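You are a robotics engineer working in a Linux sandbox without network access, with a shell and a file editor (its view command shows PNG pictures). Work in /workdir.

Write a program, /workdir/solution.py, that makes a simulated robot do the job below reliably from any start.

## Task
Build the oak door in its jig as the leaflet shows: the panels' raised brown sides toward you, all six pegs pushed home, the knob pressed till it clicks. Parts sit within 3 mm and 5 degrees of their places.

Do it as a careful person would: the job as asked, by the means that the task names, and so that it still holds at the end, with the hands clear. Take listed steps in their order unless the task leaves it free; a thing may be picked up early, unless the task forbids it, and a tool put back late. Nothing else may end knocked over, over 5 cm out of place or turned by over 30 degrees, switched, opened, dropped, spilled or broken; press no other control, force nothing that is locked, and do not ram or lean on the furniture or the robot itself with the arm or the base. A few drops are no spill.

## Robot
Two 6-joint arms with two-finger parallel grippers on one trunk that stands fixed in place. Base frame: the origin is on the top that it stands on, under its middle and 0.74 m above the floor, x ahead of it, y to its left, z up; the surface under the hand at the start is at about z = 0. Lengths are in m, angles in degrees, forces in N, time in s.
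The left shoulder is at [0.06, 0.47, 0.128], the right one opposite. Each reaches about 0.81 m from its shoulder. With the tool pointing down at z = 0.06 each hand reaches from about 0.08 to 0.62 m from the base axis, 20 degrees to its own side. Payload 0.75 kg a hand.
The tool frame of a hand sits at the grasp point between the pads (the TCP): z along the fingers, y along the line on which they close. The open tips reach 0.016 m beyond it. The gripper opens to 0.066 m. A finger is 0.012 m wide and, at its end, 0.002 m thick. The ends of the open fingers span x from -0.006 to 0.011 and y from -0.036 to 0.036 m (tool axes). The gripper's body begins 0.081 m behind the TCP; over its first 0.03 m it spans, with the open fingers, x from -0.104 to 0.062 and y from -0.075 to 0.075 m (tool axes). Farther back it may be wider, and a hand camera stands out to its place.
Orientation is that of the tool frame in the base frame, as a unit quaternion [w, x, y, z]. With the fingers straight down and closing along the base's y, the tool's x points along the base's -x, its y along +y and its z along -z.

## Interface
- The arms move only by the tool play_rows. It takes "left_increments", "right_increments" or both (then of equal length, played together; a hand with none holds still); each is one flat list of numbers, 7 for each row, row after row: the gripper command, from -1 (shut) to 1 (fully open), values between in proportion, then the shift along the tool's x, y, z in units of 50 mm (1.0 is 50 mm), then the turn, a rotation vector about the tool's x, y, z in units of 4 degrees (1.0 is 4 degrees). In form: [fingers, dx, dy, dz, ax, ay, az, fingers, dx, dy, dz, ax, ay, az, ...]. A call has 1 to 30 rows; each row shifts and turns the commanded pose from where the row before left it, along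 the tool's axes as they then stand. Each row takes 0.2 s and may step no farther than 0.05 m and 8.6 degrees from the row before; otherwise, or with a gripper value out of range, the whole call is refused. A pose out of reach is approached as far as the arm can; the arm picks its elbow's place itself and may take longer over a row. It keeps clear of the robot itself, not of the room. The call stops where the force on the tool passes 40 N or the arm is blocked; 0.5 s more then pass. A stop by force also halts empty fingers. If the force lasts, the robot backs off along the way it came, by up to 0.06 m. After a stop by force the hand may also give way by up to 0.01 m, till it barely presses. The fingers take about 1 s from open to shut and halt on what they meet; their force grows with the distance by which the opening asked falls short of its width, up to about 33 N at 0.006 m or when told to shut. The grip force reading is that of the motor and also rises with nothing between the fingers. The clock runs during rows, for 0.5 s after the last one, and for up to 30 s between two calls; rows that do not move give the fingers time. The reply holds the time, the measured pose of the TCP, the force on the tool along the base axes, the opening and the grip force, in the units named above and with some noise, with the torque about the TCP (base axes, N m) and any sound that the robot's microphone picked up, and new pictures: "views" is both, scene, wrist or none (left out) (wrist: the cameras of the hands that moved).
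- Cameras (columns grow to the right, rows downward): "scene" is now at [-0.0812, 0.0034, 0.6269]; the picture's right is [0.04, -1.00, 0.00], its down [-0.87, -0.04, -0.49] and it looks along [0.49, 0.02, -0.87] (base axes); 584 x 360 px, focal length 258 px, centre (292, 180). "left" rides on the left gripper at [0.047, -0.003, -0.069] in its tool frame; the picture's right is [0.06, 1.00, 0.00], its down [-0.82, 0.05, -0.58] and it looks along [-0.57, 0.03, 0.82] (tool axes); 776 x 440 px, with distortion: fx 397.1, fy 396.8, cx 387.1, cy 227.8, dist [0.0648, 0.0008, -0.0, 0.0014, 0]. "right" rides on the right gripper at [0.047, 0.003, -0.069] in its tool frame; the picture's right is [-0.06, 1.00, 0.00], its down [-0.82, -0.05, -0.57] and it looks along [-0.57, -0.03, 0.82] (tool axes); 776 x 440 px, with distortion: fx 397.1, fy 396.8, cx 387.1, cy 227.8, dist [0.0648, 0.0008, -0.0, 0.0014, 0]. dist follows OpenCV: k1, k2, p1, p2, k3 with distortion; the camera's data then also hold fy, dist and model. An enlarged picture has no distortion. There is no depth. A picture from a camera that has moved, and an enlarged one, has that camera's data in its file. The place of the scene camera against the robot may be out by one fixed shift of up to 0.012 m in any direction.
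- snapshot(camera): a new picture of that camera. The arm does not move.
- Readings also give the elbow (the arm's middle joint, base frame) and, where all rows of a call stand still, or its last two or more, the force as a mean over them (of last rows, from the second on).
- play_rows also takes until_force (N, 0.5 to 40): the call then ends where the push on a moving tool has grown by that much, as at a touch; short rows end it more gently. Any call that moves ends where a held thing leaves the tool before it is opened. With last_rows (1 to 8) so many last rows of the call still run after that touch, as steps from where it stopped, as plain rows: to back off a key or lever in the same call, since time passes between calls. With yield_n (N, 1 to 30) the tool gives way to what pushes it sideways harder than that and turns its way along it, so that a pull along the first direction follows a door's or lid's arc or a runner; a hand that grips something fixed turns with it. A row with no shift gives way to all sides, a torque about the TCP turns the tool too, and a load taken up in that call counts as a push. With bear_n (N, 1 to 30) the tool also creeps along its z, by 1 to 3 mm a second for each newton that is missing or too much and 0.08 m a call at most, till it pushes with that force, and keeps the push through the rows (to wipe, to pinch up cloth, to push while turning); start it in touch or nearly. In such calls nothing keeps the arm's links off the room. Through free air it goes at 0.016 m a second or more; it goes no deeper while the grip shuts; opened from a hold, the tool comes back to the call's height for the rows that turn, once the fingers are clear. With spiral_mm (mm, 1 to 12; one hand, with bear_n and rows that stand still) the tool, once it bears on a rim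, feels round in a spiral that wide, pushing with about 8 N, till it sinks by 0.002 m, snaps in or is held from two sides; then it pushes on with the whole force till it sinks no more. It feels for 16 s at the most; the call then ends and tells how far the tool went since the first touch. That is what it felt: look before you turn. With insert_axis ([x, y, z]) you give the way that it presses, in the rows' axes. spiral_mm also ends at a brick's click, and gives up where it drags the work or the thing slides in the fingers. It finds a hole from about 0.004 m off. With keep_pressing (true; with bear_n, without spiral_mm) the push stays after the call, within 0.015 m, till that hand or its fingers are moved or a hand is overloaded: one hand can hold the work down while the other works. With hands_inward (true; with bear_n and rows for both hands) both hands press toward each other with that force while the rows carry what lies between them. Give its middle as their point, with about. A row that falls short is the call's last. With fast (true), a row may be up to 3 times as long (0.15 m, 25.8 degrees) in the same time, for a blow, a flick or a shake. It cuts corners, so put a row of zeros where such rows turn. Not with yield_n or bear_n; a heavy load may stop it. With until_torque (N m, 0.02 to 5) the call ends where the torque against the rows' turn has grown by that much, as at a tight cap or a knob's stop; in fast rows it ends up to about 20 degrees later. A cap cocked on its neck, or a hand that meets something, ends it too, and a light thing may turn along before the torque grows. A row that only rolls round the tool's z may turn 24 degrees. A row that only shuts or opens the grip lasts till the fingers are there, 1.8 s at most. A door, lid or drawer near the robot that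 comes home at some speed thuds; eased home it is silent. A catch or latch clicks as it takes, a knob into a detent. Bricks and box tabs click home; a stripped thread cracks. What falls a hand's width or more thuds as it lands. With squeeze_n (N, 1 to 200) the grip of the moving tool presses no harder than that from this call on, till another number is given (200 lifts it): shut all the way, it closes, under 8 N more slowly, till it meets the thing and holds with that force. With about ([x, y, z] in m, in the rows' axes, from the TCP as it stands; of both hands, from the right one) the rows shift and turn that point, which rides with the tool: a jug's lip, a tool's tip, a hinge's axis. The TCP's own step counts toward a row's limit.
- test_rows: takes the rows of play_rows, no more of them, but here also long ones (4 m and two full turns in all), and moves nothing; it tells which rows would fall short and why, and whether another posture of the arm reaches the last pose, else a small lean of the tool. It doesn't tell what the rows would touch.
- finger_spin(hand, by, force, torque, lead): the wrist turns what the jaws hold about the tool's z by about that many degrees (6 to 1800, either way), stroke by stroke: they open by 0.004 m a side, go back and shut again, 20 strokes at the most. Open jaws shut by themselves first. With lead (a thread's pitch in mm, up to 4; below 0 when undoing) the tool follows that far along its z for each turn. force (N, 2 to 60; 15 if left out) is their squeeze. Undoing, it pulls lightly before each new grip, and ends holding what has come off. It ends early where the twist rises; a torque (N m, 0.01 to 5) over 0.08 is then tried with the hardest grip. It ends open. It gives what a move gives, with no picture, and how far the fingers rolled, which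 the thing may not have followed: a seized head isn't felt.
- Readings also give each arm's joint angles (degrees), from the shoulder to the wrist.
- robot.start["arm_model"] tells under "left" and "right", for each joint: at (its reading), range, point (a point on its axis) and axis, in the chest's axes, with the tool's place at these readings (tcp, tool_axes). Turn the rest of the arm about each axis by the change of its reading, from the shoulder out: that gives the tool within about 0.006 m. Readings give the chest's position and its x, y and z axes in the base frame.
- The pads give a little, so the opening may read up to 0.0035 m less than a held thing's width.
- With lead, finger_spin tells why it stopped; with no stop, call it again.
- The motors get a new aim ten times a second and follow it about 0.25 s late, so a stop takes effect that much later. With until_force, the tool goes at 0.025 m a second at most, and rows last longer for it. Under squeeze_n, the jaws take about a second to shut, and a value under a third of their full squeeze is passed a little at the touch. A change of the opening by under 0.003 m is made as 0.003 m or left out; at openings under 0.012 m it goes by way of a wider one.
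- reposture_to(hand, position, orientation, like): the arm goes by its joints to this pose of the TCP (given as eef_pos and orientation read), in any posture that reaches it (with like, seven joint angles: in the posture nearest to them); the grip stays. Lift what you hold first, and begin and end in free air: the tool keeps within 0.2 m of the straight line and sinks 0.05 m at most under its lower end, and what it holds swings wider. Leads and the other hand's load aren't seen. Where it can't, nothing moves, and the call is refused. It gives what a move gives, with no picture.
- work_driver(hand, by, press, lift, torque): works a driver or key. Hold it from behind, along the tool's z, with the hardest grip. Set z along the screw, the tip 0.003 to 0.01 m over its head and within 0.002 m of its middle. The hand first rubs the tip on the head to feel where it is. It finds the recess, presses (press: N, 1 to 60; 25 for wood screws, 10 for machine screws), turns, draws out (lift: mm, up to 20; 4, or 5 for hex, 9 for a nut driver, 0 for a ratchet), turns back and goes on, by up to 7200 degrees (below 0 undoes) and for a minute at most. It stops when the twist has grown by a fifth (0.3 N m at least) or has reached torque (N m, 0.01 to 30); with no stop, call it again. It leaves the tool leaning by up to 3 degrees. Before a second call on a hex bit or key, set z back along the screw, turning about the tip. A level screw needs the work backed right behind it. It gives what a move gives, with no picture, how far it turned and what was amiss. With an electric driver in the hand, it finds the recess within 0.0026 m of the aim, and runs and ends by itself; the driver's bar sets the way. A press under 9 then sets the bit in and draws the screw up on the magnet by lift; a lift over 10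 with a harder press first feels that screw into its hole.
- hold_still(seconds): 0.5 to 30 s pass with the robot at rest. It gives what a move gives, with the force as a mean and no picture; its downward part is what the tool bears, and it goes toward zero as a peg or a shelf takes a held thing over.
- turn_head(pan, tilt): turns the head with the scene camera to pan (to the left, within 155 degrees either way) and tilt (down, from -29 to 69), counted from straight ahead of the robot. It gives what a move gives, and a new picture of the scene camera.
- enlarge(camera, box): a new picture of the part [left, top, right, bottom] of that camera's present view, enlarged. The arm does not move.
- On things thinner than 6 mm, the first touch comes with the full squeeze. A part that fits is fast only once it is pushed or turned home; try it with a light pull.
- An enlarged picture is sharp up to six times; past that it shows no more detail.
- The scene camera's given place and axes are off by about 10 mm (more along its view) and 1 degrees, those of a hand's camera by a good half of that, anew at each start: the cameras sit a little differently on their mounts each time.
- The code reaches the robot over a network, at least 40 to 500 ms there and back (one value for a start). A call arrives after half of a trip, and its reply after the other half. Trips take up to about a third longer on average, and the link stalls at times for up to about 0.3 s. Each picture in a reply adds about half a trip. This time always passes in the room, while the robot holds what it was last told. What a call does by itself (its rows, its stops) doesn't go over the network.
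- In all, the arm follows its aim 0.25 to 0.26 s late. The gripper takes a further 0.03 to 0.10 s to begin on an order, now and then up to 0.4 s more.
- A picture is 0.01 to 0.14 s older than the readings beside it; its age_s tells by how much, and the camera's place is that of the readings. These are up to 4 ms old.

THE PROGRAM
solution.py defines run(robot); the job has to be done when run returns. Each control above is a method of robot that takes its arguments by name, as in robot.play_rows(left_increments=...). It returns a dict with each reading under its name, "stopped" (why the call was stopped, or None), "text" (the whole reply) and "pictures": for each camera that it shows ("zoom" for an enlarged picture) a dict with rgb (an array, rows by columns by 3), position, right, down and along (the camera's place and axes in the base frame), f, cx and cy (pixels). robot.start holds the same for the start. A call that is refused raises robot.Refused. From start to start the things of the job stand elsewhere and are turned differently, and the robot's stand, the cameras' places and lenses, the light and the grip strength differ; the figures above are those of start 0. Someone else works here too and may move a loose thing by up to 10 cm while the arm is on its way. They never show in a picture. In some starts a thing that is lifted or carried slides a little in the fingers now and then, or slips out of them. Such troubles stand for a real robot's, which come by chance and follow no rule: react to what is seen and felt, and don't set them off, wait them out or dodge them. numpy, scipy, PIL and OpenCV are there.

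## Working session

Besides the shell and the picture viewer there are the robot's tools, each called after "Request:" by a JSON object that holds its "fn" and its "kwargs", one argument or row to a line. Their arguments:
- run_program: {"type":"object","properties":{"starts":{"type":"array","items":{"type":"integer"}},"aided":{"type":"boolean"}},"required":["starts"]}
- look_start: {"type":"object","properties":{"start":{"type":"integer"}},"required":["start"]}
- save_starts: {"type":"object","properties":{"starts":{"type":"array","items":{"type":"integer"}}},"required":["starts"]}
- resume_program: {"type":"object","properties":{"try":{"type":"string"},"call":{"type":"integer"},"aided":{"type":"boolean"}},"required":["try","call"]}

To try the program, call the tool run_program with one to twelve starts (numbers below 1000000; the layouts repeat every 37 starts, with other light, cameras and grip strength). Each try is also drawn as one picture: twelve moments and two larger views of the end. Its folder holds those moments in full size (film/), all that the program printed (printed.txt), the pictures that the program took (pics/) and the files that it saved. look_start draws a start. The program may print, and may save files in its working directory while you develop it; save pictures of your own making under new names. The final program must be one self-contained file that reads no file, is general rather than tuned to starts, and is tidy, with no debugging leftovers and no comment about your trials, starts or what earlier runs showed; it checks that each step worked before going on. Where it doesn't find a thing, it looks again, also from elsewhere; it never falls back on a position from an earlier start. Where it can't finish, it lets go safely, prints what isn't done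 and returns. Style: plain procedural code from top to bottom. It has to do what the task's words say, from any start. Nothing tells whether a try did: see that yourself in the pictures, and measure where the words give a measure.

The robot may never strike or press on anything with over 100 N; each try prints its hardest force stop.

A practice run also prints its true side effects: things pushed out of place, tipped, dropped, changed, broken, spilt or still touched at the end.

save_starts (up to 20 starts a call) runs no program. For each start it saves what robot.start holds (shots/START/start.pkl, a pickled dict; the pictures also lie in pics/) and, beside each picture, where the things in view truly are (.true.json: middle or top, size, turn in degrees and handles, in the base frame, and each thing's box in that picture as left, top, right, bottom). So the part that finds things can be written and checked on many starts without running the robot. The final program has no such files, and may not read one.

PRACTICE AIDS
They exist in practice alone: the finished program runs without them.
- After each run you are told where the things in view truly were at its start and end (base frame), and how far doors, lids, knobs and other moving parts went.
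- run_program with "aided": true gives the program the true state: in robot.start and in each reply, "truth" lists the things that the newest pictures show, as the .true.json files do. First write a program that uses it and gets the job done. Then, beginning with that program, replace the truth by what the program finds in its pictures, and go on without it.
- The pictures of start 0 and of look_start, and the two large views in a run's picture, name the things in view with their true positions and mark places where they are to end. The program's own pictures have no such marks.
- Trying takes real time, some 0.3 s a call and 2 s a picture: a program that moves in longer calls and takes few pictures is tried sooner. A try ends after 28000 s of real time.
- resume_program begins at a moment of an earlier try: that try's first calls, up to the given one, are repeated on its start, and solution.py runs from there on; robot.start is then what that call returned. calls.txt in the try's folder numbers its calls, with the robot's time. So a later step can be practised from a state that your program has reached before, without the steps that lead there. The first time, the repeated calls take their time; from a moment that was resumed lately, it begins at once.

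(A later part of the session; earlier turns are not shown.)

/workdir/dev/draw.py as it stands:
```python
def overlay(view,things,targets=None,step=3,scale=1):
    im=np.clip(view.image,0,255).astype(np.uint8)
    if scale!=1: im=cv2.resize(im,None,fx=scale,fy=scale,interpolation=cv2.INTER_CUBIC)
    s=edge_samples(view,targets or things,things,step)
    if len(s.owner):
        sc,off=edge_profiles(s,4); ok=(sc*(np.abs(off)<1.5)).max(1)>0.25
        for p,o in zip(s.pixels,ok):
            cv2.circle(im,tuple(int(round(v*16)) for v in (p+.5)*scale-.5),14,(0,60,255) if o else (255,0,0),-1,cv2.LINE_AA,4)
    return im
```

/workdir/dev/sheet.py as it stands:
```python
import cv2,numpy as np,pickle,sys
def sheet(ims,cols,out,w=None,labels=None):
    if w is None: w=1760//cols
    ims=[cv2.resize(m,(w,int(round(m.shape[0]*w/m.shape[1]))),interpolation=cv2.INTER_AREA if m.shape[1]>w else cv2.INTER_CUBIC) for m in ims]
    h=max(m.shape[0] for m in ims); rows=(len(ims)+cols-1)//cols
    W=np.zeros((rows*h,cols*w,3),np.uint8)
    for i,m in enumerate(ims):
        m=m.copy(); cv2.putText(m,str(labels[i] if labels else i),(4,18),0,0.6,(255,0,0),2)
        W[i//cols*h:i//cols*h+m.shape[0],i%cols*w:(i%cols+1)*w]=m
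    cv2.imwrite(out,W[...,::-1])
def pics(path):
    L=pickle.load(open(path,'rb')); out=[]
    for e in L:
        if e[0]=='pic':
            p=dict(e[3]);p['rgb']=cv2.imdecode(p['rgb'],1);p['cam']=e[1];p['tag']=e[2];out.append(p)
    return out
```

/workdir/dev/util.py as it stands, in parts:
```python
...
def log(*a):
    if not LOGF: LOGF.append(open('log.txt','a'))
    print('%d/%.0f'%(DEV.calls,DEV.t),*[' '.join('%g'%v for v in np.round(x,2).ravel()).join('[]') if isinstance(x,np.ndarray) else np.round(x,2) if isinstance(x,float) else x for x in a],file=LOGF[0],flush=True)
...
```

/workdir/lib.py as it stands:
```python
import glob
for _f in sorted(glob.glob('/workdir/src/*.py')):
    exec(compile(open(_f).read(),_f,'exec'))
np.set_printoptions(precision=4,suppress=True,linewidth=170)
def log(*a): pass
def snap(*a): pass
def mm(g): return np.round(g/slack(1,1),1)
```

```bash
cd /workdir && grep -h "^seek\| seek" runs/023*/log.txt runs/024*/log.txt runs/02[56]*/log.txt | grep -v None | awk '{print}' | sed 's/np.float64//g' | grep True | cut -c1-150 | awk -F'[(,]' '$2>0.55 || $3>0.55' | head -90; sed -n 150,244p src/e_fit.py
```

```text
43/114 seek rail 1 [456 -256 12] [464 -285 10] (np.float32(0.89), 0.82, 375, True)
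43/114 seek rail 2 [256 -224 12] [269 -225 32] (np.float32(0.94), 0.78, 347, True)
43/114 seek rail 3 [192 -8 12] [167 -50 26] (np.float32(0.33), 0.09, 352, True)
43/114 seek rail 3 [128 -104 12] [164 -50 10] (np.float32(0.92), 0.84, 417, True)
44/108 seek rail 1 [488 656 12] [509 655 20] (np.float32(0.05), 0.07, 166, True)
44/108 seek rail 1 [496 -288 12] [491 -272 10] (np.float32(0.91), 0.83, 367, True)
44/108 seek rail 2 [488 656 12] [509 655 20] (np.float32(0.05), 0.07, 166, True)
44/108 seek rail 2 [560 -504 12] [574 -519 9] (np.float32(0.92), 0.72, 512, True)
44/108 seek rail 3 [488 656 12] [509 655 20] (np.float32(0.05), 0.07, 166, True)
44/108 seek rail 3 [176 -152 12] [145 -131 10] (np.float32(0.95), 0.91, 364, True)
117/241 seek rail 1 [490.85 -272.01 10.32] [492 -270 10] (np.float32(0.74), 0.64, 196, True)
42/99 seek rail 1 [120 184 12] [124 167 10] (np.float32(0.91), 0.85, 338, True)
42/99 seek rail 2 [128 -216 12] [130 -212 9] (np.float32(0.82), 0.77, 359, True)
42/99 seek rail 3 [448 40 12] [482 1 10] (np.float32(0.93), 0.81, 366, True)
44/111 seek rail 1 [480 -320 12] [479 -295 28] (np.float32(0.82), 0.59, 218, True)
44/111 seek rail 2 [136 -624 12] [134 -651 10] (np.float32(0.89), 0.71, 295, True)
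44/111 seek rail 3 [272 648 12] [239 592 87] (np.float32(0.06), 0.06, 152, True)
44/111 seek rail 3 [392 648 12] [285 617 53] (np.float32(0.06), 0.13, 89, True)
55/170 seek rail 3 [520 -344 12] [493 -288 10] ((0.75), 0.77, 149, True)
91/252 seek rail 1 [478.93 -294.69 28.36] [478 -295 28] (np.float32(0.56), 0.65, 125, True)
91/252 seek rail 1 [488 -328 12] [411 -289 90] (np.float32(0.38), 0.36, 126, True)
91/252 seek rail 1 [272 648 12] [244 591 80] (np.float32(0.09), 0.08, 150, True)
91/252 seek rail 1 [392 648 12] [284 625 52] (np.float32(0.07), 0.08, 129, True)
91/252 seek rail 1 [168 648 12] [254 606 63] (np.float32(0.08), 0.06, 145, True)
95/266 seek rail 1 [478.93 -294.69 28.36] [478 -295 29] (np.float32(0.79), 0.72, 467, True)
95/266 seek rail 2 [272 648 12] [252 611 69] (np.float32(0.08), 0.08, 119, True)
95/266 seek rail 2 [520 -328 12] [493 -289 10] ((0.76), 0.78, 195, True)
95/266 seek rail 3 [272 648 12] [252 611 69] (np.float32(0.08), 0.08, 119, True)
95/266 seek rail 3 [392 648 12] [278 619 55] (np.float32(0.07), 0.1, 124, True)
95/266 seek rail 3 [168 648 12] [252 620 66] (np.float32(0.05), 0.05, 120, True)
99/285 seek rail 3 [272 648 12] [252 611 69] (np.float32(0.08), 0.08, 119, True)
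99/285 seek rail 3 [392 648 12] [278 619 55] (np.float32(0.07), 0.1, 124, True)
99/285 seek rail 3 [168 648 12] [252 620 66] (np.float32(0.05), 0.05, 120, True)
103/299 seek rail 3 [272 648 12] [252 611 69] (np.float32(0.08), 0.08, 119, True)
103/299 seek rail 3 [392 648 12] [278 619 55] (np.float32(0.07), 0.1, 124, True)
103/299 seek rail 3 [168 648 12] [252 620 66] (np.float32(0.05), 0.05, 120, True)
107/311 seek rail 3 [272 648 12] [252 611 69] (np.float32(0.08), 0.08, 119, True)
107/311 seek rail 3 [392 648 12] [278 619 55] (np.float32(0.07), 0.1, 124, True)
107/311 seek rail 3 [168 648 12] [252 620 66] (np.float32(0.05), 0.05, 120, True)
111/327 seek rail 3 [272 648 12] [252 611 69] (np.float32(0.08), 0.08, 119, True)
111/327 seek rail 3 [392 648 12] [278 619 55] (np.float32(0.07), 0.1, 124, True)
111/327 seek rail 3 [168 648 12] [252 620 66] (np.float32(0.05), 0.05, 120, True)
116/349 seek rail 3 [272 648 12] [235 584 98] (np.float32(0.08), 0.06, 164, True)
116/349 seek rail 3 [392 648 12] [278 619 55] (np.float32(0.07), 0.1, 124, True)
116/349 seek rail 3 [168 648 12] [240 587 89] (np.float32(0.08), 0.06, 160, True)
122/373 seek rail 3 [272 648 12] [235 584 98] (np.float32(0.08), 0.06, 164, True)
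122/373 seek rail 3 [392 648 12] [278 619 55] (np.float32(0.07), 0.1, 124, True)
122/373 seek rail 3 [168 648 12] [247 592 77] (np.float32(0.08), 0.07, 119, True)
127/393 seek rail 3 [272 648 12] [235 584 98] (np.float32(0.08), 0.06, 164, True)
127/393 seek rail 3 [392 648 12] [278 619 55] (np.float32(0.07), 0.1, 124, True)
127/393 seek rail 3 [168 648 12] [247 592 77] (np.float32(0.08), 0.07, 119, True)
131/414 seek rail 3 [136 -672 12] [134 -651 10] (np.float32(0.93), 0.83, 204, True)
498/1048 seek knob stile [272 648 12] [225 574 114] (np.float32(0.06), 0.15, 72, True)
498/1048 seek knob stile [504 648 12] [442 661 21] (np.float32(0.09), 0.12, 143, True)
498/1048 seek knob stile [392 648 12] [244 567 112] (np.float32(0.16), 0.12, 142, True)
498/1048 seek knob stile [-8 624 12] [188 549 126] (np.float32(0.17), 0.14, 136, True)
498/1048 seek knob stile [168 648 12] [213 570 113] (np.float32(0.07), 0.06, 97, True)
502/1073 seek knob stile [280 672 12] [242 515 171] (np.float32(0.11), 0.09, 145, True)
502/1073 seek knob stile [504 648 12] [384 613 72] (np.float32(0.1), 0.12, 159, True)
502/1073 seek knob stile [392 640 12] [358 569 112] (np.float32(0.14), 0.13, 156, True)
512/1130 seek knob stile [144 72 12] [146 -114 164] (np.float32(0.19), 0.03, 117, True)
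517/1163 seek knob stile [232 -184 12] [193 -170 123] (np.float32(0.12), 0.09, 141, True)
517/1163 seek knob stile [184 -88 12] [203 -107 53] (np.float32(0.08), 0.06, 312, True)
526/1229 seek knob stile [216 -144 12] [195 -96 23] (np.float32(0.3), 0.09, 421, True)
526/1229 seek knob stile [168 -40 12] [197 -102 33] (np.float32(0.05), 0.06, 431, True)
530/1263 seek knob stile [216 -144 12] [197 -100 23] (np.float32(0.27), 0.08, 430, True)
530/1263 seek knob stile [168 -40 12] [197 -100 23] (np.float32(0.27), 0.08, 428, True)
534/1294 seek knob stile [232 -184 12] [190 -93 31] (np.float32(0.02), 0.1, 601, True)
534/1294 seek knob stile [184 -72 12] [181 -61 23] (np.float32(0.52), 0.91, 549, True)
538/1333 seek knob stile [192 -96 12] [181 -61 23] (np.float32(0.52), 0.92, 742, True)
538/1333 seek knob stile [240 -200 12] [195 -96 23] (np.float32(0.31), 0.09, 737, True)
542/1370 seek knob stile [192 -96 12] [181 -61 23] (np.float32(0.52), 0.92, 755, True)
542/1370 seek knob stile [240 -200 12] [194 -93 23] (np.float32(0.38), 0.17, 741, True)
546/1408 seek knob stile [192 -96 12] [181 -61 23] (np.float32(0.52), 0.92, 755, True)
546/1408 seek knob stile [240 -200 12] [195 -95 23] (np.float32(0.3), 0.12, 770, True)
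575/1556 seek knob stile [272 648 12] [222 549 118] (np.float32(0.07), 0.12, 64, True)
575/1556 seek knob stile [504 648 12] [443 661 20] (np.float32(0.15), 0.13, 343, True)
575/1556 seek knob stile [392 648 12] [253 570 98] (np.float32(0.26), 0.2, 117, True)
575/1556 seek knob stile [-8 624 12] [178 535 139] (np.float32(0.1), 0.04, 132, True)
575/1556 seek knob stile [168 648 12] [212 578 124] (np.float32(0.07), 0.22, 41, True)
584/1606 seek knob stile [208 -128 12] [184 -72 25] (np.float32(0.88), 0.25, 153, True)
44/114 seek rail 1 [488 -264 12] [490 -269 10] (np.float32(0.92), 0.81, 332, True)
44/114 seek rail 2 [200 -96 12] [197 -89 10] (np.float32(0.84), 0.81, 415, True)
44/114 seek rail 3 [176 -280 12] [190 -261 9] (np.float32(0.77), 0.81, 374, True)
43/121 seek plain stile [464 -80 12] [364 -68 138] (np.float32(0.32), 0.14, 143, True)
43/121 seek plain stile [432 40 12] [344 -47 157] (np.float32(0.3), 0.07, 139, True)
43/121 seek plain stile [264 -288 12] [359 -82 138] (np.float32(0.14), 0.14, 150, True)
43/121 seek plain stile [192 176 12] [206 119 23] (np.float32(0.52), 0.14, 400, True)
43/121 seek plain stile [232 -8 12] [334 -65 160] (np.float32(0.41), 0.14, 143, True)
47/154 seek plain stile [464 -80 12] [354 -48 150] (np.float32(0.35), 0.08, 135, True)
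    peak = (here >= before) & (here > after)
    score = peak * (likeness * np.clip((size - 0.035) / (size + 0.07) * 1.3, 0, 1))[:, 1:-1]
    return score, steps[3:-3] + np.where(peak, 0.5 * (after - before) / np.maximum(2 * here - before - after, 1e-6), 0)


def edge_rates(samples, things, free):
    """Pixels that each sample moves across its edge for each unit of each free node's six own-axis motions."""
    C = place(samples.view.camera)
    p = apply(inv(C), samples.points)
    pull = np.column_stack([samples.across, -(samples.across * p[:, :2]).sum(1) / p[:, 2]]) * (samples.view.f / p[:, 2:])
    pull = pull @ C[:3, :3].T
    rates = np.zeros((len(p), 6 * len(free)))
    for i, (n, _) in enumerate(free):
        sign = np.array([rides_on(t, n) for t in things], float)[samples.owner] - rides_on(samples.view.camera, n)
        T = place(n)
        own = pull @ T[:3, :3] * sign[:, None]
        rates[:, 6 * i:6 * i + 6] = np.hstack([own, np.cross(apply(inv(T), samples.points), own)])
    return rates


def best_guess(score, rates, prior, reach):
    """The motion (in spreads of the prior) that lays most samples on edges, by an annealed random search."""
    random = np.random.default_rng(0)
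    leverage = ((rates @ np.linalg.inv(np.eye(len(prior)) + rates.T @ rates / 4)) * rates).sum(1)
    chance = np.minimum(leverage, 12 * leverage.mean()) + 0.25 * leverage.mean()
    pick = random.choice(len(score), 450, p=chance / chance.sum())
    gain = min(1.0, len(score) / 60)
    score, rates = score[pick], rates[pick].astype(np.float32)
    base = (np.arange(len(score)) * score.shape[1])[None]
    guesses = np.vstack([np.zeros(len(prior)), random.normal(size=(1400, len(prior))) * 1.2 - prior])
    for blur, kept in ((reach / 5, 150), (reach / 8, 80), (reach / 13, 40), (1.6, 15), (1.2, 1)):
        blur = max(blur, 1.2)
        offsets = np.arange(score.shape[1])
        kernel = np.exp(-0.5 * ((offsets[:, None] - offsets) / blur) ** 2).astype(np.float32)
        soft = (score.astype(np.float32) ** 3 @ kernel ** 3) ** (1 / 3)
        soft = soft - soft.mean(1, keepdims=True)
        soft[:, [0, -1]] = 0
        at = np.clip(np.rint(guesses.astype(np.float32) @ rates.T).astype(np.int32) + reach, 0, 2 * reach)
        merit = gain * soft.ravel()[base + at].mean(1) - 0.004 * ((guesses + prior) ** 2).sum(1)
        guesses = guesses[np.argsort(-merit)[:kept]]
        if kept > 1:
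            shake = np.linalg.cholesky(np.linalg.inv(4 * np.eye(len(prior)) + rates.T @ rates / len(rates) / (0.5 * blur) ** 2))
            children = np.repeat(guesses, 900 // kept, 0)
            guesses = np.vstack([guesses, children + random.normal(size=children.shape) @ shake.T])
    return guesses[0]


def settle_on_edges(score, offset, rates, prior, guess):
    """Robust least squares from the guess on. Gives the motion, its covariance and each sample's support."""
    for width in (2.0, 1.5, 1.1, 0.9, 0.8, 0.8):
        miss = offset - (rates @ guess)[:, None]
        pull = score * np.exp(-0.5 * (miss / width) ** 2)
        best = pull.argmax(1)
        rows = np.arange(len(best))
        weight = pull[rows, best]
        information = np.eye(len(prior)) + rates.T @ (rates * weight[:, None]) / 4
        guess = np.linalg.solve(information, rates.T @ (weight * offset[rows, best]) / 4 - prior)
    support = (score * (np.abs(offset - (rates @ guess)[:, None]) < 1.5)).max(1) > 0.25
    return guess, np.linalg.inv(information), support


def fit(views, targets, things, free, reaches=(24, 6), step=7):
    """Move the free nodes until the targets' edges lie on the pictures' edges.

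    free: pairs of a node and how far it may be off (three shifts and three turns in its own axes).
    Gives the number of samples, the share that found an edge (overall, and of those that tell of the motion which is
    least borne out) and the free nodes' uncertainty."""
    spreads = np.concatenate([np.maximum(s, 1e-7) for _, s in free])
    moved = np.zeros(len(spreads))
    result = Record(total=0, overall=0.0, weakest=0.0, covariance=np.diag(spreads ** 2))
    for reach in reaches:
        batches = [b for b in (edge_samples(v, targets, things, step) for v in views) if len(b.owner)]
        if not batches:
            return result
        score, offset = (np.vstack(a) for a in zip(*[edge_profiles(b, reach) for b in batches]))
        rates = np.vstack([edge_rates(b, things, free) for b in batches]) * spreads
        moving = np.abs(rates).sum(1) > 1e-3
        guess = np.zeros(len(spreads))
        if reach > 6 and moving.any():
            guess = best_guess(score[moving], rates[moving], moved, reach)
        guess, covariance, support = settle_on_edges(score, offset, rates, moved, guess)
        moved = moved + guess
        for (n, _), motion in zip(free, (guess * spreads).reshape(-1, 6)):
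            n.local = n.local @ pose(motion[:3], rot(motion[3:]))
    result.overall, result.total = float(support.mean()), len(support)
    offered, found = (30 * np.eye(len(spreads)) + r.T @ r for r in (rates, rates[support]))
    result.weakest = float(np.linalg.eigvals(np.linalg.solve(offered, found)).real.min())
    result.covariance = covariance * np.outer(spreads, spreads)
    return result


def slack(shift_mm, turn_deg):
    """How far a node may be off, from one or three values each."""
    return np.r_[np.broadcast_to(shift_mm, 3) * MM, np.broadcast_to(turn_deg, 3) * DEG]
```

```bash
cd /workdir && cat dev/exp1.py dev/sumry.py && cat src/j_survey.py
```

```text
_seat_part=seat_part
def seat_part(cell,part,seats):
    _seat_part(cell,part,seats);checkpoint(cell,part.name.replace(' ',''))
_survey=survey
def survey(cell):
    if 'STATE' not in globals(): _survey(cell);checkpoint(cell,'start')
_new_cell=new_cell
def new_cell(robot): return restore(robot,STATE) if 'STATE' in globals() else _new_cell(robot)
_recover=recover
def recover(cell):
    checkpoint(cell,'setback');_recover(cell)
_run=run
def run(robot):
    r=Counted(robot)
    try: _run(r);log('END')
    except Exception: log('CRASH',traceback.format_exc()[-900:])
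    pickle.dump(MOVES,open('moves.pkl','wb'));pickle.dump(r.snapshot(camera='scene').get('truth'),open('truth.pkl','wb'))
_find_loose=find_loose
def find_loose(cell,part,views,near=None,guesses=()):
    before=DEV.calls;n=len(views);ok=_find_loose(cell,part,views,near,guesses)
    if DEV.calls>before+8 or not ok or 'DUMPALL' in globals():
        dump('find_%s_%d'%(part.name.replace(' ',''),DEV.calls),cell=cell,views=views,n=n,part=part.name,near=near,guesses=guesses)
    return ok
import sys,glob,re,pickle,os,numpy as np
def errors(tr):
    things=tr if isinstance(tr,list) else tr.get('things',[])
    st=[t for t in things if t['name'].startswith('plain')]
    if not st: return 'no stile'
    c=np.array(st[0]['centre'])*1000;out=[]
    want={'knob stile':[(0,0,170)],'end rail':[(0,-157.5,85),(0,157.5,85)],'double':[(0,0,85)],'raised':[(-1.9,-78.7,84.5),(-1.9,78.7,84.5)],'walnut':[(-6.5,y,z) for y in(-157.5,0,157.5) for z in(5.5,164.5)],'door knob':[(-17,-80,172.5)]}
    n=0
    for t in things:
        for k,ws in want.items():
            if t['name'].startswith(k):
                d=min((np.array(t['centre'])*1000-c-w for w in ws),key=np.linalg.norm);n+=1
                if np.linalg.norm(d)>2.2: out.append('%s%s'%(k[:6],np.round(d).astype(int).tolist()))
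    return 'n=%d '%n+' '.join(out)
for d in sorted(glob.glob('/workdir/runs/%s_*'%sys.argv[1]),key=lambda d:int(d.split('start')[-1])):
    L=open(d+'/log.txt').read().splitlines() if os.path.exists(d+'/log.txt') else []
    print('==',d.split('_')[-1],L[-1][:60] if L else '',errors(pickle.load(open(d+'/truth.pkl','rb'))) if os.path.exists(d+'/truth.pkl') else '')
    ev=[re.sub(r'/\d+ +',' ',l).replace('SETBACK the','!').replace('HEARD heard:','~')[:int(sys.argv[2]) if len(sys.argv)>2 else 62] for l in L if re.search('SETBACK|HEARD|STOP|CRASH',l)]
    if ev: print('   ',' | '.join(ev[:14]),'...%d'%len(ev) if len(ev)>14 else '')


# ---------------------------------------------------------------- finding the kit and the leaflet

def draw_back(cell, arm):
    """From the start, draw the hand up and in before it swings aside."""
    follow(cell, arm, [np.r_[arm.q[0], PARK[arm.hand][1:]], PARK[arm.hand]], free=False)
    command_afresh(cell, arm)


def values_at(view, picture, points):
    pixels, depth = project(view, points)
    at = np.clip(np.rint(pixels), 0, view.size - 1).astype(int)
    return picture[at[..., 1], at[..., 0]] * in_picture(view, pixels, depth, 0)


def best_spot(view, picture, inside, outside, xs, ys, turns):
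    """The pose on the table at which the inside points lie on high values of the picture and the others on low ones."""
    shifts = np.array(corners_of(xs, ys, [0]))
    weights = np.r_[np.full(len(inside), 1 / len(inside)), np.full(len(outside), -1 / len(outside))]
    scores = np.array([values_at(view, picture, np.vstack([inside, outside]) @ rot_z(turn).T + shifts[:, None]) @ weights
                       for turn in turns])
    turn, shift = np.unravel_index(scores.argmax(), scores.shape)
    return pose(shifts[shift], rot_z(turns[turn])), scores.max()


def table_views(cell):
    """Enlarged head pictures that together cover the table."""
    whole = Record(camera=cell.head, f=cell.robot.start["pictures"]["scene"]["f"], centre=np.zeros(2))
    size = np.array(cell.robot.start["pictures"]["scene"]["rgb"].shape[1::-1])
    rays = rays_through(whole, np.array(corners_of((-0.29, 0, 0.29), (-0.13, 0.19))) * size)
    return [head_view(cell, place(cell.head)[:3, 3] + ray, 2.9) for ray in rays]


def find_kit(cell, overview):
    cell.kit = node(pose((0.3, 0, 0)))
    cell.fixtures = [thing(name, s, pose(at), cell.kit) for name, (s, at) in FIXTURES.items()]
    cell.jig = cell.fixtures[0]
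    eye = place(cell.head)[:3, 3]
    rays = unit(apply(cell.kit.local, corners_of(np.arange(-0.13, 0.14, 0.012), np.arange(-0.48, 0.48, 0.012), [0])) - eye)
    reach, _, _, owner = cast(eye, rays, cell.fixtures)
    points = apply(inv(cell.kit.local), eye + rays * reach[:, None])
    logs = np.log(overview.image + 14)
    yellow = np.clip((logs[..., 0] + logs[..., 1]) / 2 - logs[..., 2] + 0.5 * (logs[..., 0] - logs[..., 1]), 0, None)
    yellow = np.clip(yellow - np.median(yellow), 0, 0.3)
    cell.kit.local, _ = best_spot(overview, yellow, points[owner >= 0][::2], points[owner < 0][::2],
                                  np.arange(0.15, 0.5, 0.008), np.arange(-0.3, 0.3, 0.008), np.arange(-9, 10, 3) * DEG)
    views = table_views(cell)
    free = [(cell.kit, slack((8, 8, 0), (0, 0, 1.5)))]
    fit(views, cell.fixtures, cell.fixtures, free, (30,), 8)
    result = fit(views, cell.fixtures, cell.fixtures, free + [(cell.head, slack((6, 6, 14), 0.7))], (24, 10, 4), 6)
    return result.overall > 0.4, views


def find_leaflet(cell, overview, views):
    bright = np.clip((overview.image.min(2) - np.median(overview.image.min(2))) / 60, 0, 1)
    redness = cv2.GaussianBlur(np.log((overview.image[..., 0] + 14) / (overview.image[..., 1] + 14)), (0, 0), 1)
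    white = bright * np.clip(1.5 - (redness - np.quantile(redness[bright > 0.9 * bright.max()], 0.3)) / 0.04, 0, 1)
    up, along = np.meshgrid(np.linspace(0.02, 0.6, 8), np.linspace(-0.2, 0.2, 21))
    inside = np.column_stack([-0.0965 + 0.095 * up.ravel(), along.ravel(), 0.265 * up.ravel()])
    outside = np.vstack([inside[up.ravel() < 0.2] * (1, 1, 0) - (0.03, 0, 0),
                         inside[along.ravel() > 0.16] + (0, 0.04, 0), inside[along.ravel() < -0.16] - (0, 0.04, 0)])
    found = []
    for near in np.arange(0.5, 0.8, 0.04):
        T, score = best_spot(overview, white, inside, outside, near + np.arange(5) * 0.008, np.arange(-0.5, 0.5, 0.008),
                             np.arange(-12, 13, 3) * DEG)
        cell.leaflet = thing("leaflet", LEAFLET, T)
        result = fit([overview] + views, [cell.leaflet], scene_of(cell), [(cell.leaflet, slack((8, 8, 0), (0, 0, 2)))], (20, 5))
        found.append((score + 0.5 * result.overall, cell.leaflet))
        log("leaflet", cell.leaflet.local[:2, 3] / MM, result.overall, score)
    cell.leaflet = max(found, key=lambda pair: pair[0])[1]


def new_part(cell, kind, name, its_shape, mass, T):
    part = thing(name, its_shape, T)
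    part.kind, part.mass, part.skin, part.steady, part.done = kind, mass, surface_points(its_shape), False, False
    part.grooves, part.lost, part.rest, part.seat, part.home, part.pokes = (), False, np.array(T), None, None, 0
    cell.parts.append(part)
    return part


def is_round(part):
    return part.kind in ("peg", "knob")


def fill_racks(cell):
    """Suppose each racked part in its rack; all are looked for before they are taken."""
    def at(x, y, z):
        return cell.kit.local @ pose((x, y, z))
    cell.lower = new_part(cell, "stile", "plain stile", PLAIN_STILE, 0.18, at(0.1, 0.19, 0.0305))
    cell.upper = new_part(cell, "stile", "knob stile", KNOB_STILE, 0.18, at(0.16, 0.19, 0.0305))
    cell.panels = [new_part(cell, "panel", "panel %d" % (i + 1), PANEL, 0.12, at(x, -0.33, 0.0795)) for i, x in enumerate((0.01, 0.085))]
    cell.pegs = [new_part(cell, "peg", "peg %d" % (i + 1), PEG, 0.004, at(x, y, 0.0297)) for i, (x, y) in enumerate(PEG_HOMES)]
    cell.knob = new_part(cell, "knob", "knob", KNOB, 0.01, at(0.015, 0.4025, 0.0297))


def look_round(cell, points, before, count, facing=None):
    """Hand pictures of a place from the sides that show most of its points and differ most from those seen before.

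    With facing, they are close-ups of a face that is turned that way."""
    middle, views = points.mean(0), []
    ranges, room, lowest = ((0.24, 0.32), 0.05, 0.15) if facing is None else ((0.15, 0.3), 0.025, 0.07)
    for arm in sorted(cell.arms.values(), key=lambda arm: norm(arm.build.base[:3, 3] - middle)):
        if arm.load is not None or len(views) == count:
            continue
        if other_arm(cell, arm).load is None:
            park(cell, other_arm(cell, arm))
        arm.grip, choices = 1.0, []
        for q in look_postures(arm, space_for(cell, arm, opening=OPEN), [middle], ranges, 62 * DEG, 90, room, len(before)):
            T = forward(arm.build, q)
            eye = (T @ arm.camera.local)[:3, 3]
            shown = np.mean(cast(eye, unit(points - eye), scene_of(cell))[0] > norm_rows(points - eye) - 0.005)
            shown *= 1 if facing is None else 2 * unit(eye - middle) @ facing
            if T[2, 3] > lowest and shown > (0.1 if facing is None else 0.35):
                choices.append((q, unit(eye - middle), shown))
        while choices and len(views) < count:
            seen = np.array([unit(place(v.camera)[:3, 3] - middle) for v in before + views])
            worth = [3 * shown + norm_rows(seen.reshape(-1, 3) - side).min(initial=1.0) * 2 - 0.6 * travel(arm.q, q) for q, side, shown in choices]
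            try:
                travel_to(cell, arm, choices.pop(int(np.argmax(worth)))[0])
            except Setback:
                continue
            view = look(cell, arm)
            views.append(frozen(view if facing is None else wrist_view(cell, arm, middle, 2.0)))
    return views
```

```bash
cd /workdir && cat > /tmp/acc.py <<'E'
import re,glob
for f in sorted(glob.glob('/workdir/runs/02[3-9]*/log.txt')):
    out=[]
    for l in open(f):
        m=re.search(r'seek (.*?) \[.*\] (\[.*\]) \((.*), (\S+), (\d+), (\w+)\)',l)
        if m:
            merit=float(re.findall(r'-?[\d.]+',m[3].replace('float32','').replace('float64',''))[0]); w=float(m[4])
            if (merit>0.55 and w<0.6) or (merit<0.63 and w>0.6): out.append('%s %s m%.2f w%.2f n%s %s'%(m[1],m[2],merit,w,m[5],m[6][0]))
    if out: print(f.split('/')[3],' | '.join(dict.fromkeys(out)))
E
python3 /tmp/acc.py
```

```text
Traceback (most recent call last):
  File "/tmp/acc.py", line 7, in <module>
    merit=float(re.findall(r'-?[\d.]+',m[3].replace('float32','').replace('float64',''))[0]); w=float(m[4])
ValueError: could not convert string to float: '.'
```

```bash
cd /workdir && sed -i "s/re.findall(r'-?\[\\\\d.\]+'/re.findall(r'-?\\\\d+\\\\.\\\\d+'/" /tmp/acc.py && python3 /tmp/acc.py
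```

```text
023_start23 rail 1 [479 -295 28] m0.82 w0.59 n218 T | rail 1 [478 -295 28] m0.56 w0.65 n125 T | rail 2 [134 -651 10] m-0.46 w1.00 n10 F | rail 3 [493 -289 9] m-0.07 w0.76 n88 T | rail 3 [493 -289 9] m0.31 w0.79 n180 T | rail 3 [493 -289 9] m0.36 w0.87 n156 T | rail 3 [493 -289 9] m0.28 w0.86 n141 T | rail 3 [493 -289 9] m0.37 w0.89 n180 T | rail 3 [493 -289 9] m0.29 w0.73 n180 T | rail 3 [493 -289 9] m0.28 w0.73 n180 T | knob stile [181 -61 23] m0.52 w0.91 n549 T | knob stile [181 -61 23] m0.52 w0.92 n742 T | knob stile [181 -61 23] m0.52 w0.92 n755 T | knob stile [184 -72 25] m0.88 w0.25 n153 T
023_start4 rail 2 [333 -377 96] m0.74 w0.39 n387 T | rail 3 [333 -377 96] m0.28 w0.77 n266 T
023_start5 rail 3 [167 -648 10] m0.92 w0.39 n341 T
024_start0 rail 3 [269 -225 32] m0.37 w0.72 n153 T | rail 3 [268 -225 33] m0.32 w0.73 n355 T
024_start13 panel 1 [310 -291 80] m0.79 w0.59 n452 T
024_start17 rail 1 [360 -16 44] m0.73 w0.42 n424 T
024_start2 rail 2 [194 -34 11] m0.05 w0.97 n45 F
024_start26 peg 3 [178 131 20] m0.59 w0.56 n59 F
024_start31 plain stile [361 358 22] m0.76 w0.20 n458 T
024_start5 rail 3 [166 -647 10] m0.92 w0.59 n344 T
024_start6 rail 1 [229 -212 32] m0.88 w0.55 n278 T | rail 2 [229 -212 32] m0.36 w0.77 n178 T
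024_start9 plain stile [405 399 23] m0.85 w0.13 n1002 T
```

```bash
cd /workdir && ls runs/02*/find_* ; grep -n "seek plain" runs/024_start9/log.txt runs/024_start31/log.txt runs/026_start31/log.txt | cut -c1-170; grep -n "plain stile" runs/024_start9/log.txt | head -20 | cut -c1-170; cat dev/off.py | head -40
```

```text
runs/026_start31/find_plainstile_46.pkl
runs/026_start31/find_rail1_46.pkl
runs/026_start31/find_rail2_114.pkl
runs/026_start31/find_rail3_142.pkl
runs/024_start9/log.txt:13:42/115 seek plain stile [446.84 308.55 30.5] [448 309 32] (np.float64(-0.52), 0.05, 881, True)
runs/024_start9/log.txt:14:42/115 seek plain stile [416 368 12] [405 399 23] (np.float32(0.85), 0.13, 1002, True)
runs/024_start31/log.txt:17:45/128 seek plain stile [450.61 14.59 30.5] [454 16 29] (np.float64(-0.67), 0.11, 1173, True)
runs/024_start31/log.txt:18:45/128 seek plain stile [440 360 12] [361 358 22] (np.float32(0.76), 0.2, 458, True)
runs/026_start31/log.txt:15:46/132 seek plain stile [450.58 14.62 30.5] [451 18 33] (np.float64(-0.75), 0.1, 1200, True)
runs/026_start31/log.txt:16:46/132 seek plain stile [264 -304 12] [203 -219 131] (np.float32(0.08), 0.11, 265, True)
runs/026_start31/log.txt:17:46/132 seek plain stile [304 360 12] [326 357 22] (np.float32(0.97), 0.8, 433, True)
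2:42/115   fit plain stile 0.18 0.04 1039 [-12.4 -0.4 -2.2 0 0.4 -0.1] sd [0.4 0.6 0.3 0.2 0.8 0.2]
3:42/115   fit plain stile 0.29 0.04 1095 [-25.5 -12.1 -3.3 -2.6 -0.5 1.6] sd [0.2 1 0.2 0.1 0.4 0.1]
4:42/115   fit plain stile 0.33 0.07 1184 [-5.5 0.7 1.2 2.2 -1.2 0.6] sd [0.2 1 0.2 0.1 0.6 0.1]
13:42/115 seek plain stile [446.84 308.55 30.5] [448 309 32] (np.float64(-0.52), 0.05, 881, True)
14:42/115 seek plain stile [416 368 12] [405 399 23] (np.float32(0.85), 0.13, 1002, True)
31:79/244 PLAN plain stile left jig False 1.3 grip 0 [0 0 11] tool z [-0 -0 -1]
32:81/265   fit plain stile 0.85 0.04 328 [0.2 0.1 0.1 -0.8 0.4 -0] sd [0.2 2.2 0.5 0.8 0.6 0.1]
33:81/265   fit plain stile 0.83 0.29 272 [1.5 9.3 0.2 -0.6 -3.9 -0.1] sd [0.1 0.4 0.7 0.8 0.4 0.1]
34:81/265   fit plain stile 0.83 0.36 271 [0 0.1 0 -0 -0 0] sd [0.1 0.4 0.6 0.7 0.4 0.1]
35:85/270   fit plain stile 0.81 0.16 332 [0.4 0 -0.2 0.3 -1.2 0] sd [0.1 1 0.2 0.5 0.3 0.1]
36:85/270   fit plain stile 0.82 0.19 328 [0.6 -4 -0.2 0.3 -1.3 0] sd [0.1 0.4 0.3 0.6 0.3 0.1]
37:85/270   fit plain stile 0.82 0.31 329 [0 -0.1 -0 0 -0 0] sd [0.1 0.4 0.2 0.5 0.3 0.1]
38:87/273   fit plain stile 0.73 0.07 332 [0.4 -0 -0.4 0.3 -1.2 0] sd [0.1 1 0.2 0.4 0.2 0.1]
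39:87/273   fit plain stile 0.89 0.11 280 [-1.8 -2.7 -0.5 -0.2 5.2 -0] sd [0.2 0.4 0.2 0.4 0.5 0.1]
40:87/273   fit plain stile 0.89 0.17 280 [-0.1 -0.1 0 0 0.2 0] sd [0.2 0.4 0.2 0.4 0.4 0.1]
43:92/278   fit plain stile 0.75 0.09 450 [-0.5 -0.6 -0.7 0.9 0.2 -0.1] sd [0.1 0.4 0.2 0.3 0.4 0.1]
44:92/278   fit plain stile 0.85 0.54 447 [-15.7 -0.6 -0.6 0.9 0.2 -0.1] sd [0.1 0.3 0.2 0.2 0.3 0.1]
45:92/278   fit plain stile 0.86 0.54 447 [-0 -0 -0 0.1 -0 0] sd [0.1 0.3 0.2 0.2 0.3 0.1]
46:95/287   fit plain stile 0.88 0.56 457 [-0 0 0.1 -0 -0 -0] sd [0.1 0.3 0.2 0.2 0.3 0.1]
48:98/290   fit plain stile 0.91 0.68 561 [-0.4 0.1 0.2 0 -0.1 -0] sd [0.1 0.2 0.1 0.1 0.3 0.1]
from lib import *
import lib,glob,sys
exec(open('/workdir/dev/util.py').read());exec(open('/workdir/dev/draw.py').read())
from sheet import sheet
def u8(v): return np.clip(v.image,0,255).astype(np.uint8)
def load_cp(path): return pickle.loads(zlib.decompress(open(glob.glob(path)[-1],'rb').read()))[0]
```

```bash
cd /workdir && for s in 0 17 26 20 2; do echo "== $s"; grep -n -B7 -A0 "SETBACK" runs/024_start$s/log.txt | cut -c1-150 | sed 's/ sd \[.*//' ; grep "seek" runs/024_start$s/log.txt | grep -v "(0\.[012]\|(-0" | cut -c1-110 | sed 's/np.float..//'; done | head -130
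```

```text
== 0
201-383/900  seated rail 2 True [0 -0.7 -0.4 0.2 -0.1 -0.1]
202-387/905   fit rail 2 0.89 0.76 262 [0.3 -0.5 -0.6 0.1 -0.1 0.5]
203-387/905  seated rail 2 True [0.3 -0.5 -0.6 0.1 -0.1 0.5]
204-388/913 PLAN rail 3 left mortise False 3.71 grip 1 [0 0 0] tool z [1 0 0]
205-391/925   fit rail 3 0.08 0.02 122 [1.6 -1 0 0.3 0.1 0.4]
206-391/925   fit rail 3 0.11 0.04 128 [3.3 1.7 0.2 2.1 -2.7 0.3]
207-391/925   fit rail 3 0.1 0.07 128 [0.1 0 -0 -0.1 -0.1 0]
208:392/927 SETBACK the fingers don't find the rail 3 where it was
43/116 seek rail 1 [456 -256 12] [465 -284 9] ((0.9), 0.82, 373, True)
43/116 seek rail 2 [256 -224 12] [269 -225 32] ((0.94), 0.78, 341, True)
43/116 seek rail 3 [192 -8 12] [164 -49 15] ((0.45), 0.19, 362, True)
43/116 seek rail 3 [128 -104 12] [171 -54 25] ((0.31), 0.13, 290, True)
43/116 seek rail 3 [208 -272 12] [269 -225 32] ((0.37), 0.72, 153, True)
47/152 seek rail 3 [168 -40 12] [164 -49 17] ((0.48), 0.22, 460, True)
47/152 seek rail 3 [120 -120 12] [166 -50 21] ((0.4), 0.17, 453, True)
47/152 seek rail 3 [208 -272 12] [268 -225 33] ((0.32), 0.73, 355, True)
51/174 seek rail 3 [160 -56 12] [164 -50 10] ((0.91), 0.89, 802, True)
406/956 seek rail 3 [164.42 -49.98 9.63] [163 -50 10] ((-1.24), 0.04, 357, True)
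406/956 seek rail 3 [184 56 12] [163 19 10] ((0.72), 0.7, 381, True)
== 17
30-83/254   fit rail 3 0.83 0.57 164 [0.2 0.3 0.1 0 0.1 0]
31-83/254   at grip [-0.2 0.2 -1.2 -0.2 0.2 -0.1]
32-85/257   shut 44.5
33-88/260   fit rail 3 0.87 0.58 277 [0.3 0.3 0.4 0.4 -0.3 -0]
34-91/268   fit rail 3 0.93 0.75 202 [0.1 -0 -0.1 -0.2 0 0]
35-96/275   fit rail 3 0.97 0.75 121 [1.2 -1.3 0.1 0.5 0.1 -0.2]
36-98/284 held back [-10 -28 105 0 95 0] [-0.61 -0.66 3.56 0.21 -3.01 -0.31]
37:99/285 SETBACK the right arm was held back
--
143-248/542  seated rail 2 True [0.7 0.5 -2.1 0.1 0.3 0.3]
144-252/547   fit rail 2 0.9 0.75 134 [0.3 0.3 -1.2 0.1 -0.1 0]
145-252/547  seated rail 2 True [0.3 0.3 -1.2 0.1 -0.1 0]
146-254/559 PLAN rail 3 right mortise False 3.94 grip 1 [0 0 0] tool z [1 -0.01 0]
147-257/570   fit rail 3 0.06 0.02 124 [-0.7 0.3 -0 -0.1 0.1 0.6]
148-257/570   fit rail 3 0.37 0.06 129 [7.9 -5.5 0.2 0.1 1.2 0.3]
149-257/570   fit rail 3 0.37 0.06 129 [-0.1 -0.2 0 0.1 -0 -0]
150:258/572 SETBACK the fingers don't find the rail 3 where it was
45/132 seek rail 1 [352 8 12] [360 -16 44] ((0.73), 0.42, 424, True)
45/132 seek rail 2 [88 -272 12] [93 -260 9] ((0.9), 0.79, 460, True)
45/132 seek rail 3 [304 -8 12] [327 17 43] ((0.88), 0.76, 474, True)
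268/580 seek rail 3 [16 56 12] None None
268/580 seek rail 3 [240 384 12] None None
274/606 seek rail 3 [96 -96 12] [96 -95 9] ((0.85), 0.69, 446, True)
== 26
29-63/217   fit rail 3 0.89 0.71 237 [-0.8 0.4 0.2 0.5 0.1 0.1]
30-66/224   fit rail 3 0.98 0.94 129 [-0.3 0 0.2 -0.1 0 0.1]
31-71/234   fit rail 3 0.98 0.92 88 [-0.8 0.4 0.1 -0.1 -0.1 0.1]
32-72/241 PLAN rail 2 left table False 2.35 grip 1 [0 0 15] tool z [0.38 -0.32 -0.87]
33-74/254   fit rail 2 0.14 0.12 90 [-1.5 -0.5 0.3 0.7 0.7 -1.2]
34-74/254   fit rail 2 0.1 0.03 93 [-1.8 -1.6 -1.4 -2.1 -1.1 -3.6]
35-74/254   fit rail 2 0.1 0.06 92 [-0.1 -0.2 0.1 0.1 0 -0.2]
36:75/257 SETBACK the fingers don't find the rail 2 where it was
--
431-656/1481    HEARD heard: thud
432-659/1483   fit peg 3 0.14 0.08 125 [4.9 0.1 0.6 -0 1 0.3]
433-659/1483   fit peg 3 0.22 0.09 125 [1.1 0.3 0.1 0 1.4 -0.1]
434-659/1483   fit peg 3 0.08 0.09 167 [-2.5 0.1 -0.4 -0.1 -0.2 0.6]
435-659/1483   fit peg 3 0.23 0.09 127 [-2.9 0.3 -0.2 0 0.5 -0.1]
436-659/1483   fit peg 3 0.01 0.02 72 [0.1 -0 0 -0 0 0]
437-659/1483  seated peg 3 False [-11.1 3.2 2.5 0 3.5 0]
438:660/1492 SETBACK the peg 3 has moved
45/130 seek rail 1 [320 -384 12] [326 -385 10] ((0.92), 0.83, 394, True)
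45/130 seek rail 2 [32 16 12] None None
45/130 seek rail 2 [392 -208 12] None None
50/167 seek rail 2 [432 88 12] [424 103 37] ((0.89), 0.8, 519, True)
50/167 seek rail 3 [376 152 12] [384 148 42] ((0.86), 0.67, 385, True)
82/263 seek rail 2 [440 0 12] None None
86/283 seek rail 2 [472 88 12] [471 78 34] ((0.93), 0.86, 423, True)
668/1492 seek peg 3 [177.5 127.5 7.5] [178 131 20] ((0.59), 0.56, 59, False)
668/1492 seek peg 3 [387.5 -527.5 7.5] [399 -554 16] ((0.3), 0.39, 39, False)
668/1492 seek peg 3 [337.5 502.5 7.5] [343 503 30] ((0.46), 0.56, 54, False)
672/1514 seek peg 3 [182.5 132.5 7.5] [189 134 8] ((0.86), 0.78, 160, True)
== 20
335-495/946   fit peg 1 0.87 0.63 109 [-0.3 0.2 0 0 0.6 -1.3]
336-495/946   fit peg 1 0.89 0.7 109 [3.6 0.2 0.3 0.1 1.7 -1.4]
337-495/946  seated peg 1 True [-0.3 0.2 -0.2 0 -1.4 -1.4]
338-497/958 PLAN peg 2 right hole False 3.65 grip 1 [-10 0 0] tool z [0.54 -0.22 -0.81]
339-500/973   fit peg 2 0.72 0.6 60 [0.4 0.3 -0.1 -0 -0.7 0.3]
340-504/978   fit peg 2 0.71 0.7 62 [0.2 -0.3 -0.1 -0 -0.2 0.1]
341-508/984   fit peg 2 0.82 0.75 67 [-0.1 0.2 -0.1 0 -0.5 -0.3]
342:509/988 SETBACK the fingers don't find the peg 2 where it was
43/107 seek plain stile [480 -112 12] [475 -141 27] ((0.99), 0.92, 893, True)
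43/107 seek rail 1 [192 -304 12] [185 -276 29] ((0.33), 0.12, 308, True)
43/107 seek rail 1 [344 -328 12] [349 -324 91] ((0.47), 0.16, 486, True)
43/107 seek rail 1 [232 -128 12] [155 -224 81] ((0.3), 0.27, 159, True)
43/107 seek rail 1 [392 312 12] None None
47/147 seek rail 1 [192 -312 12] [186 -289 10] ((0.86), 0.82, 419, True)
47/147 seek rail 2 [232 -128 12] [177 -132 9] ((0.98), 0.92, 375, True)
47/147 seek rail 3 [344 -328 12] [353 -326 89] ((0.91), 0.84, 703, True)
== 2
106-191/451 PLAN rail 2 right mortise False 4.08 grip 1 [0 0 0] tool z [1 -0.01 -0]
107-194/462   fit rail 2 0.95 0.73 126 [-0 0.6 0.2 0.5 0.2 0.1]
108-197/466   fit rail 2 0.96 0.85 138 [0.1 0 0.1 -0.1 0 0]
109-200/470   fit rail 2 0.96 0.87 162 [-0.1 0.1 0.1 -0.1 0.1 0]
110-200/470   at grip [0.2 -1 0.5 -0.2 -0 0.2]
111-202/473   shut 44.3
112-203/475    STOP stopped in row 8 (right hand): the held thing left the tool; the commanded pose is now the measured one
113:204/476 SETBACK the right arm was stopped: stopped in row 8 (right hand): the held thing left the tool; the commanded pose is now the measured one
44/126 seek rail 1 [216 -320 12] [198 -313 29] ((0.91), 0.8, 543, True)
44/126 seek rail 2 [192 -24 12] [192 -33 10] ((0.94), 0.93, 474, True)
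44/126 seek rail 3 [464 -448 12] [452 -453 9] ((0.93), 0.74, 560, True)
215/487 seek rail 2 [536 -184 12] None None
219/505 seek rail 2 [192.11 -33.13 10.22] [194 -34 10] ((0.81), 0.72, 472, True)
```

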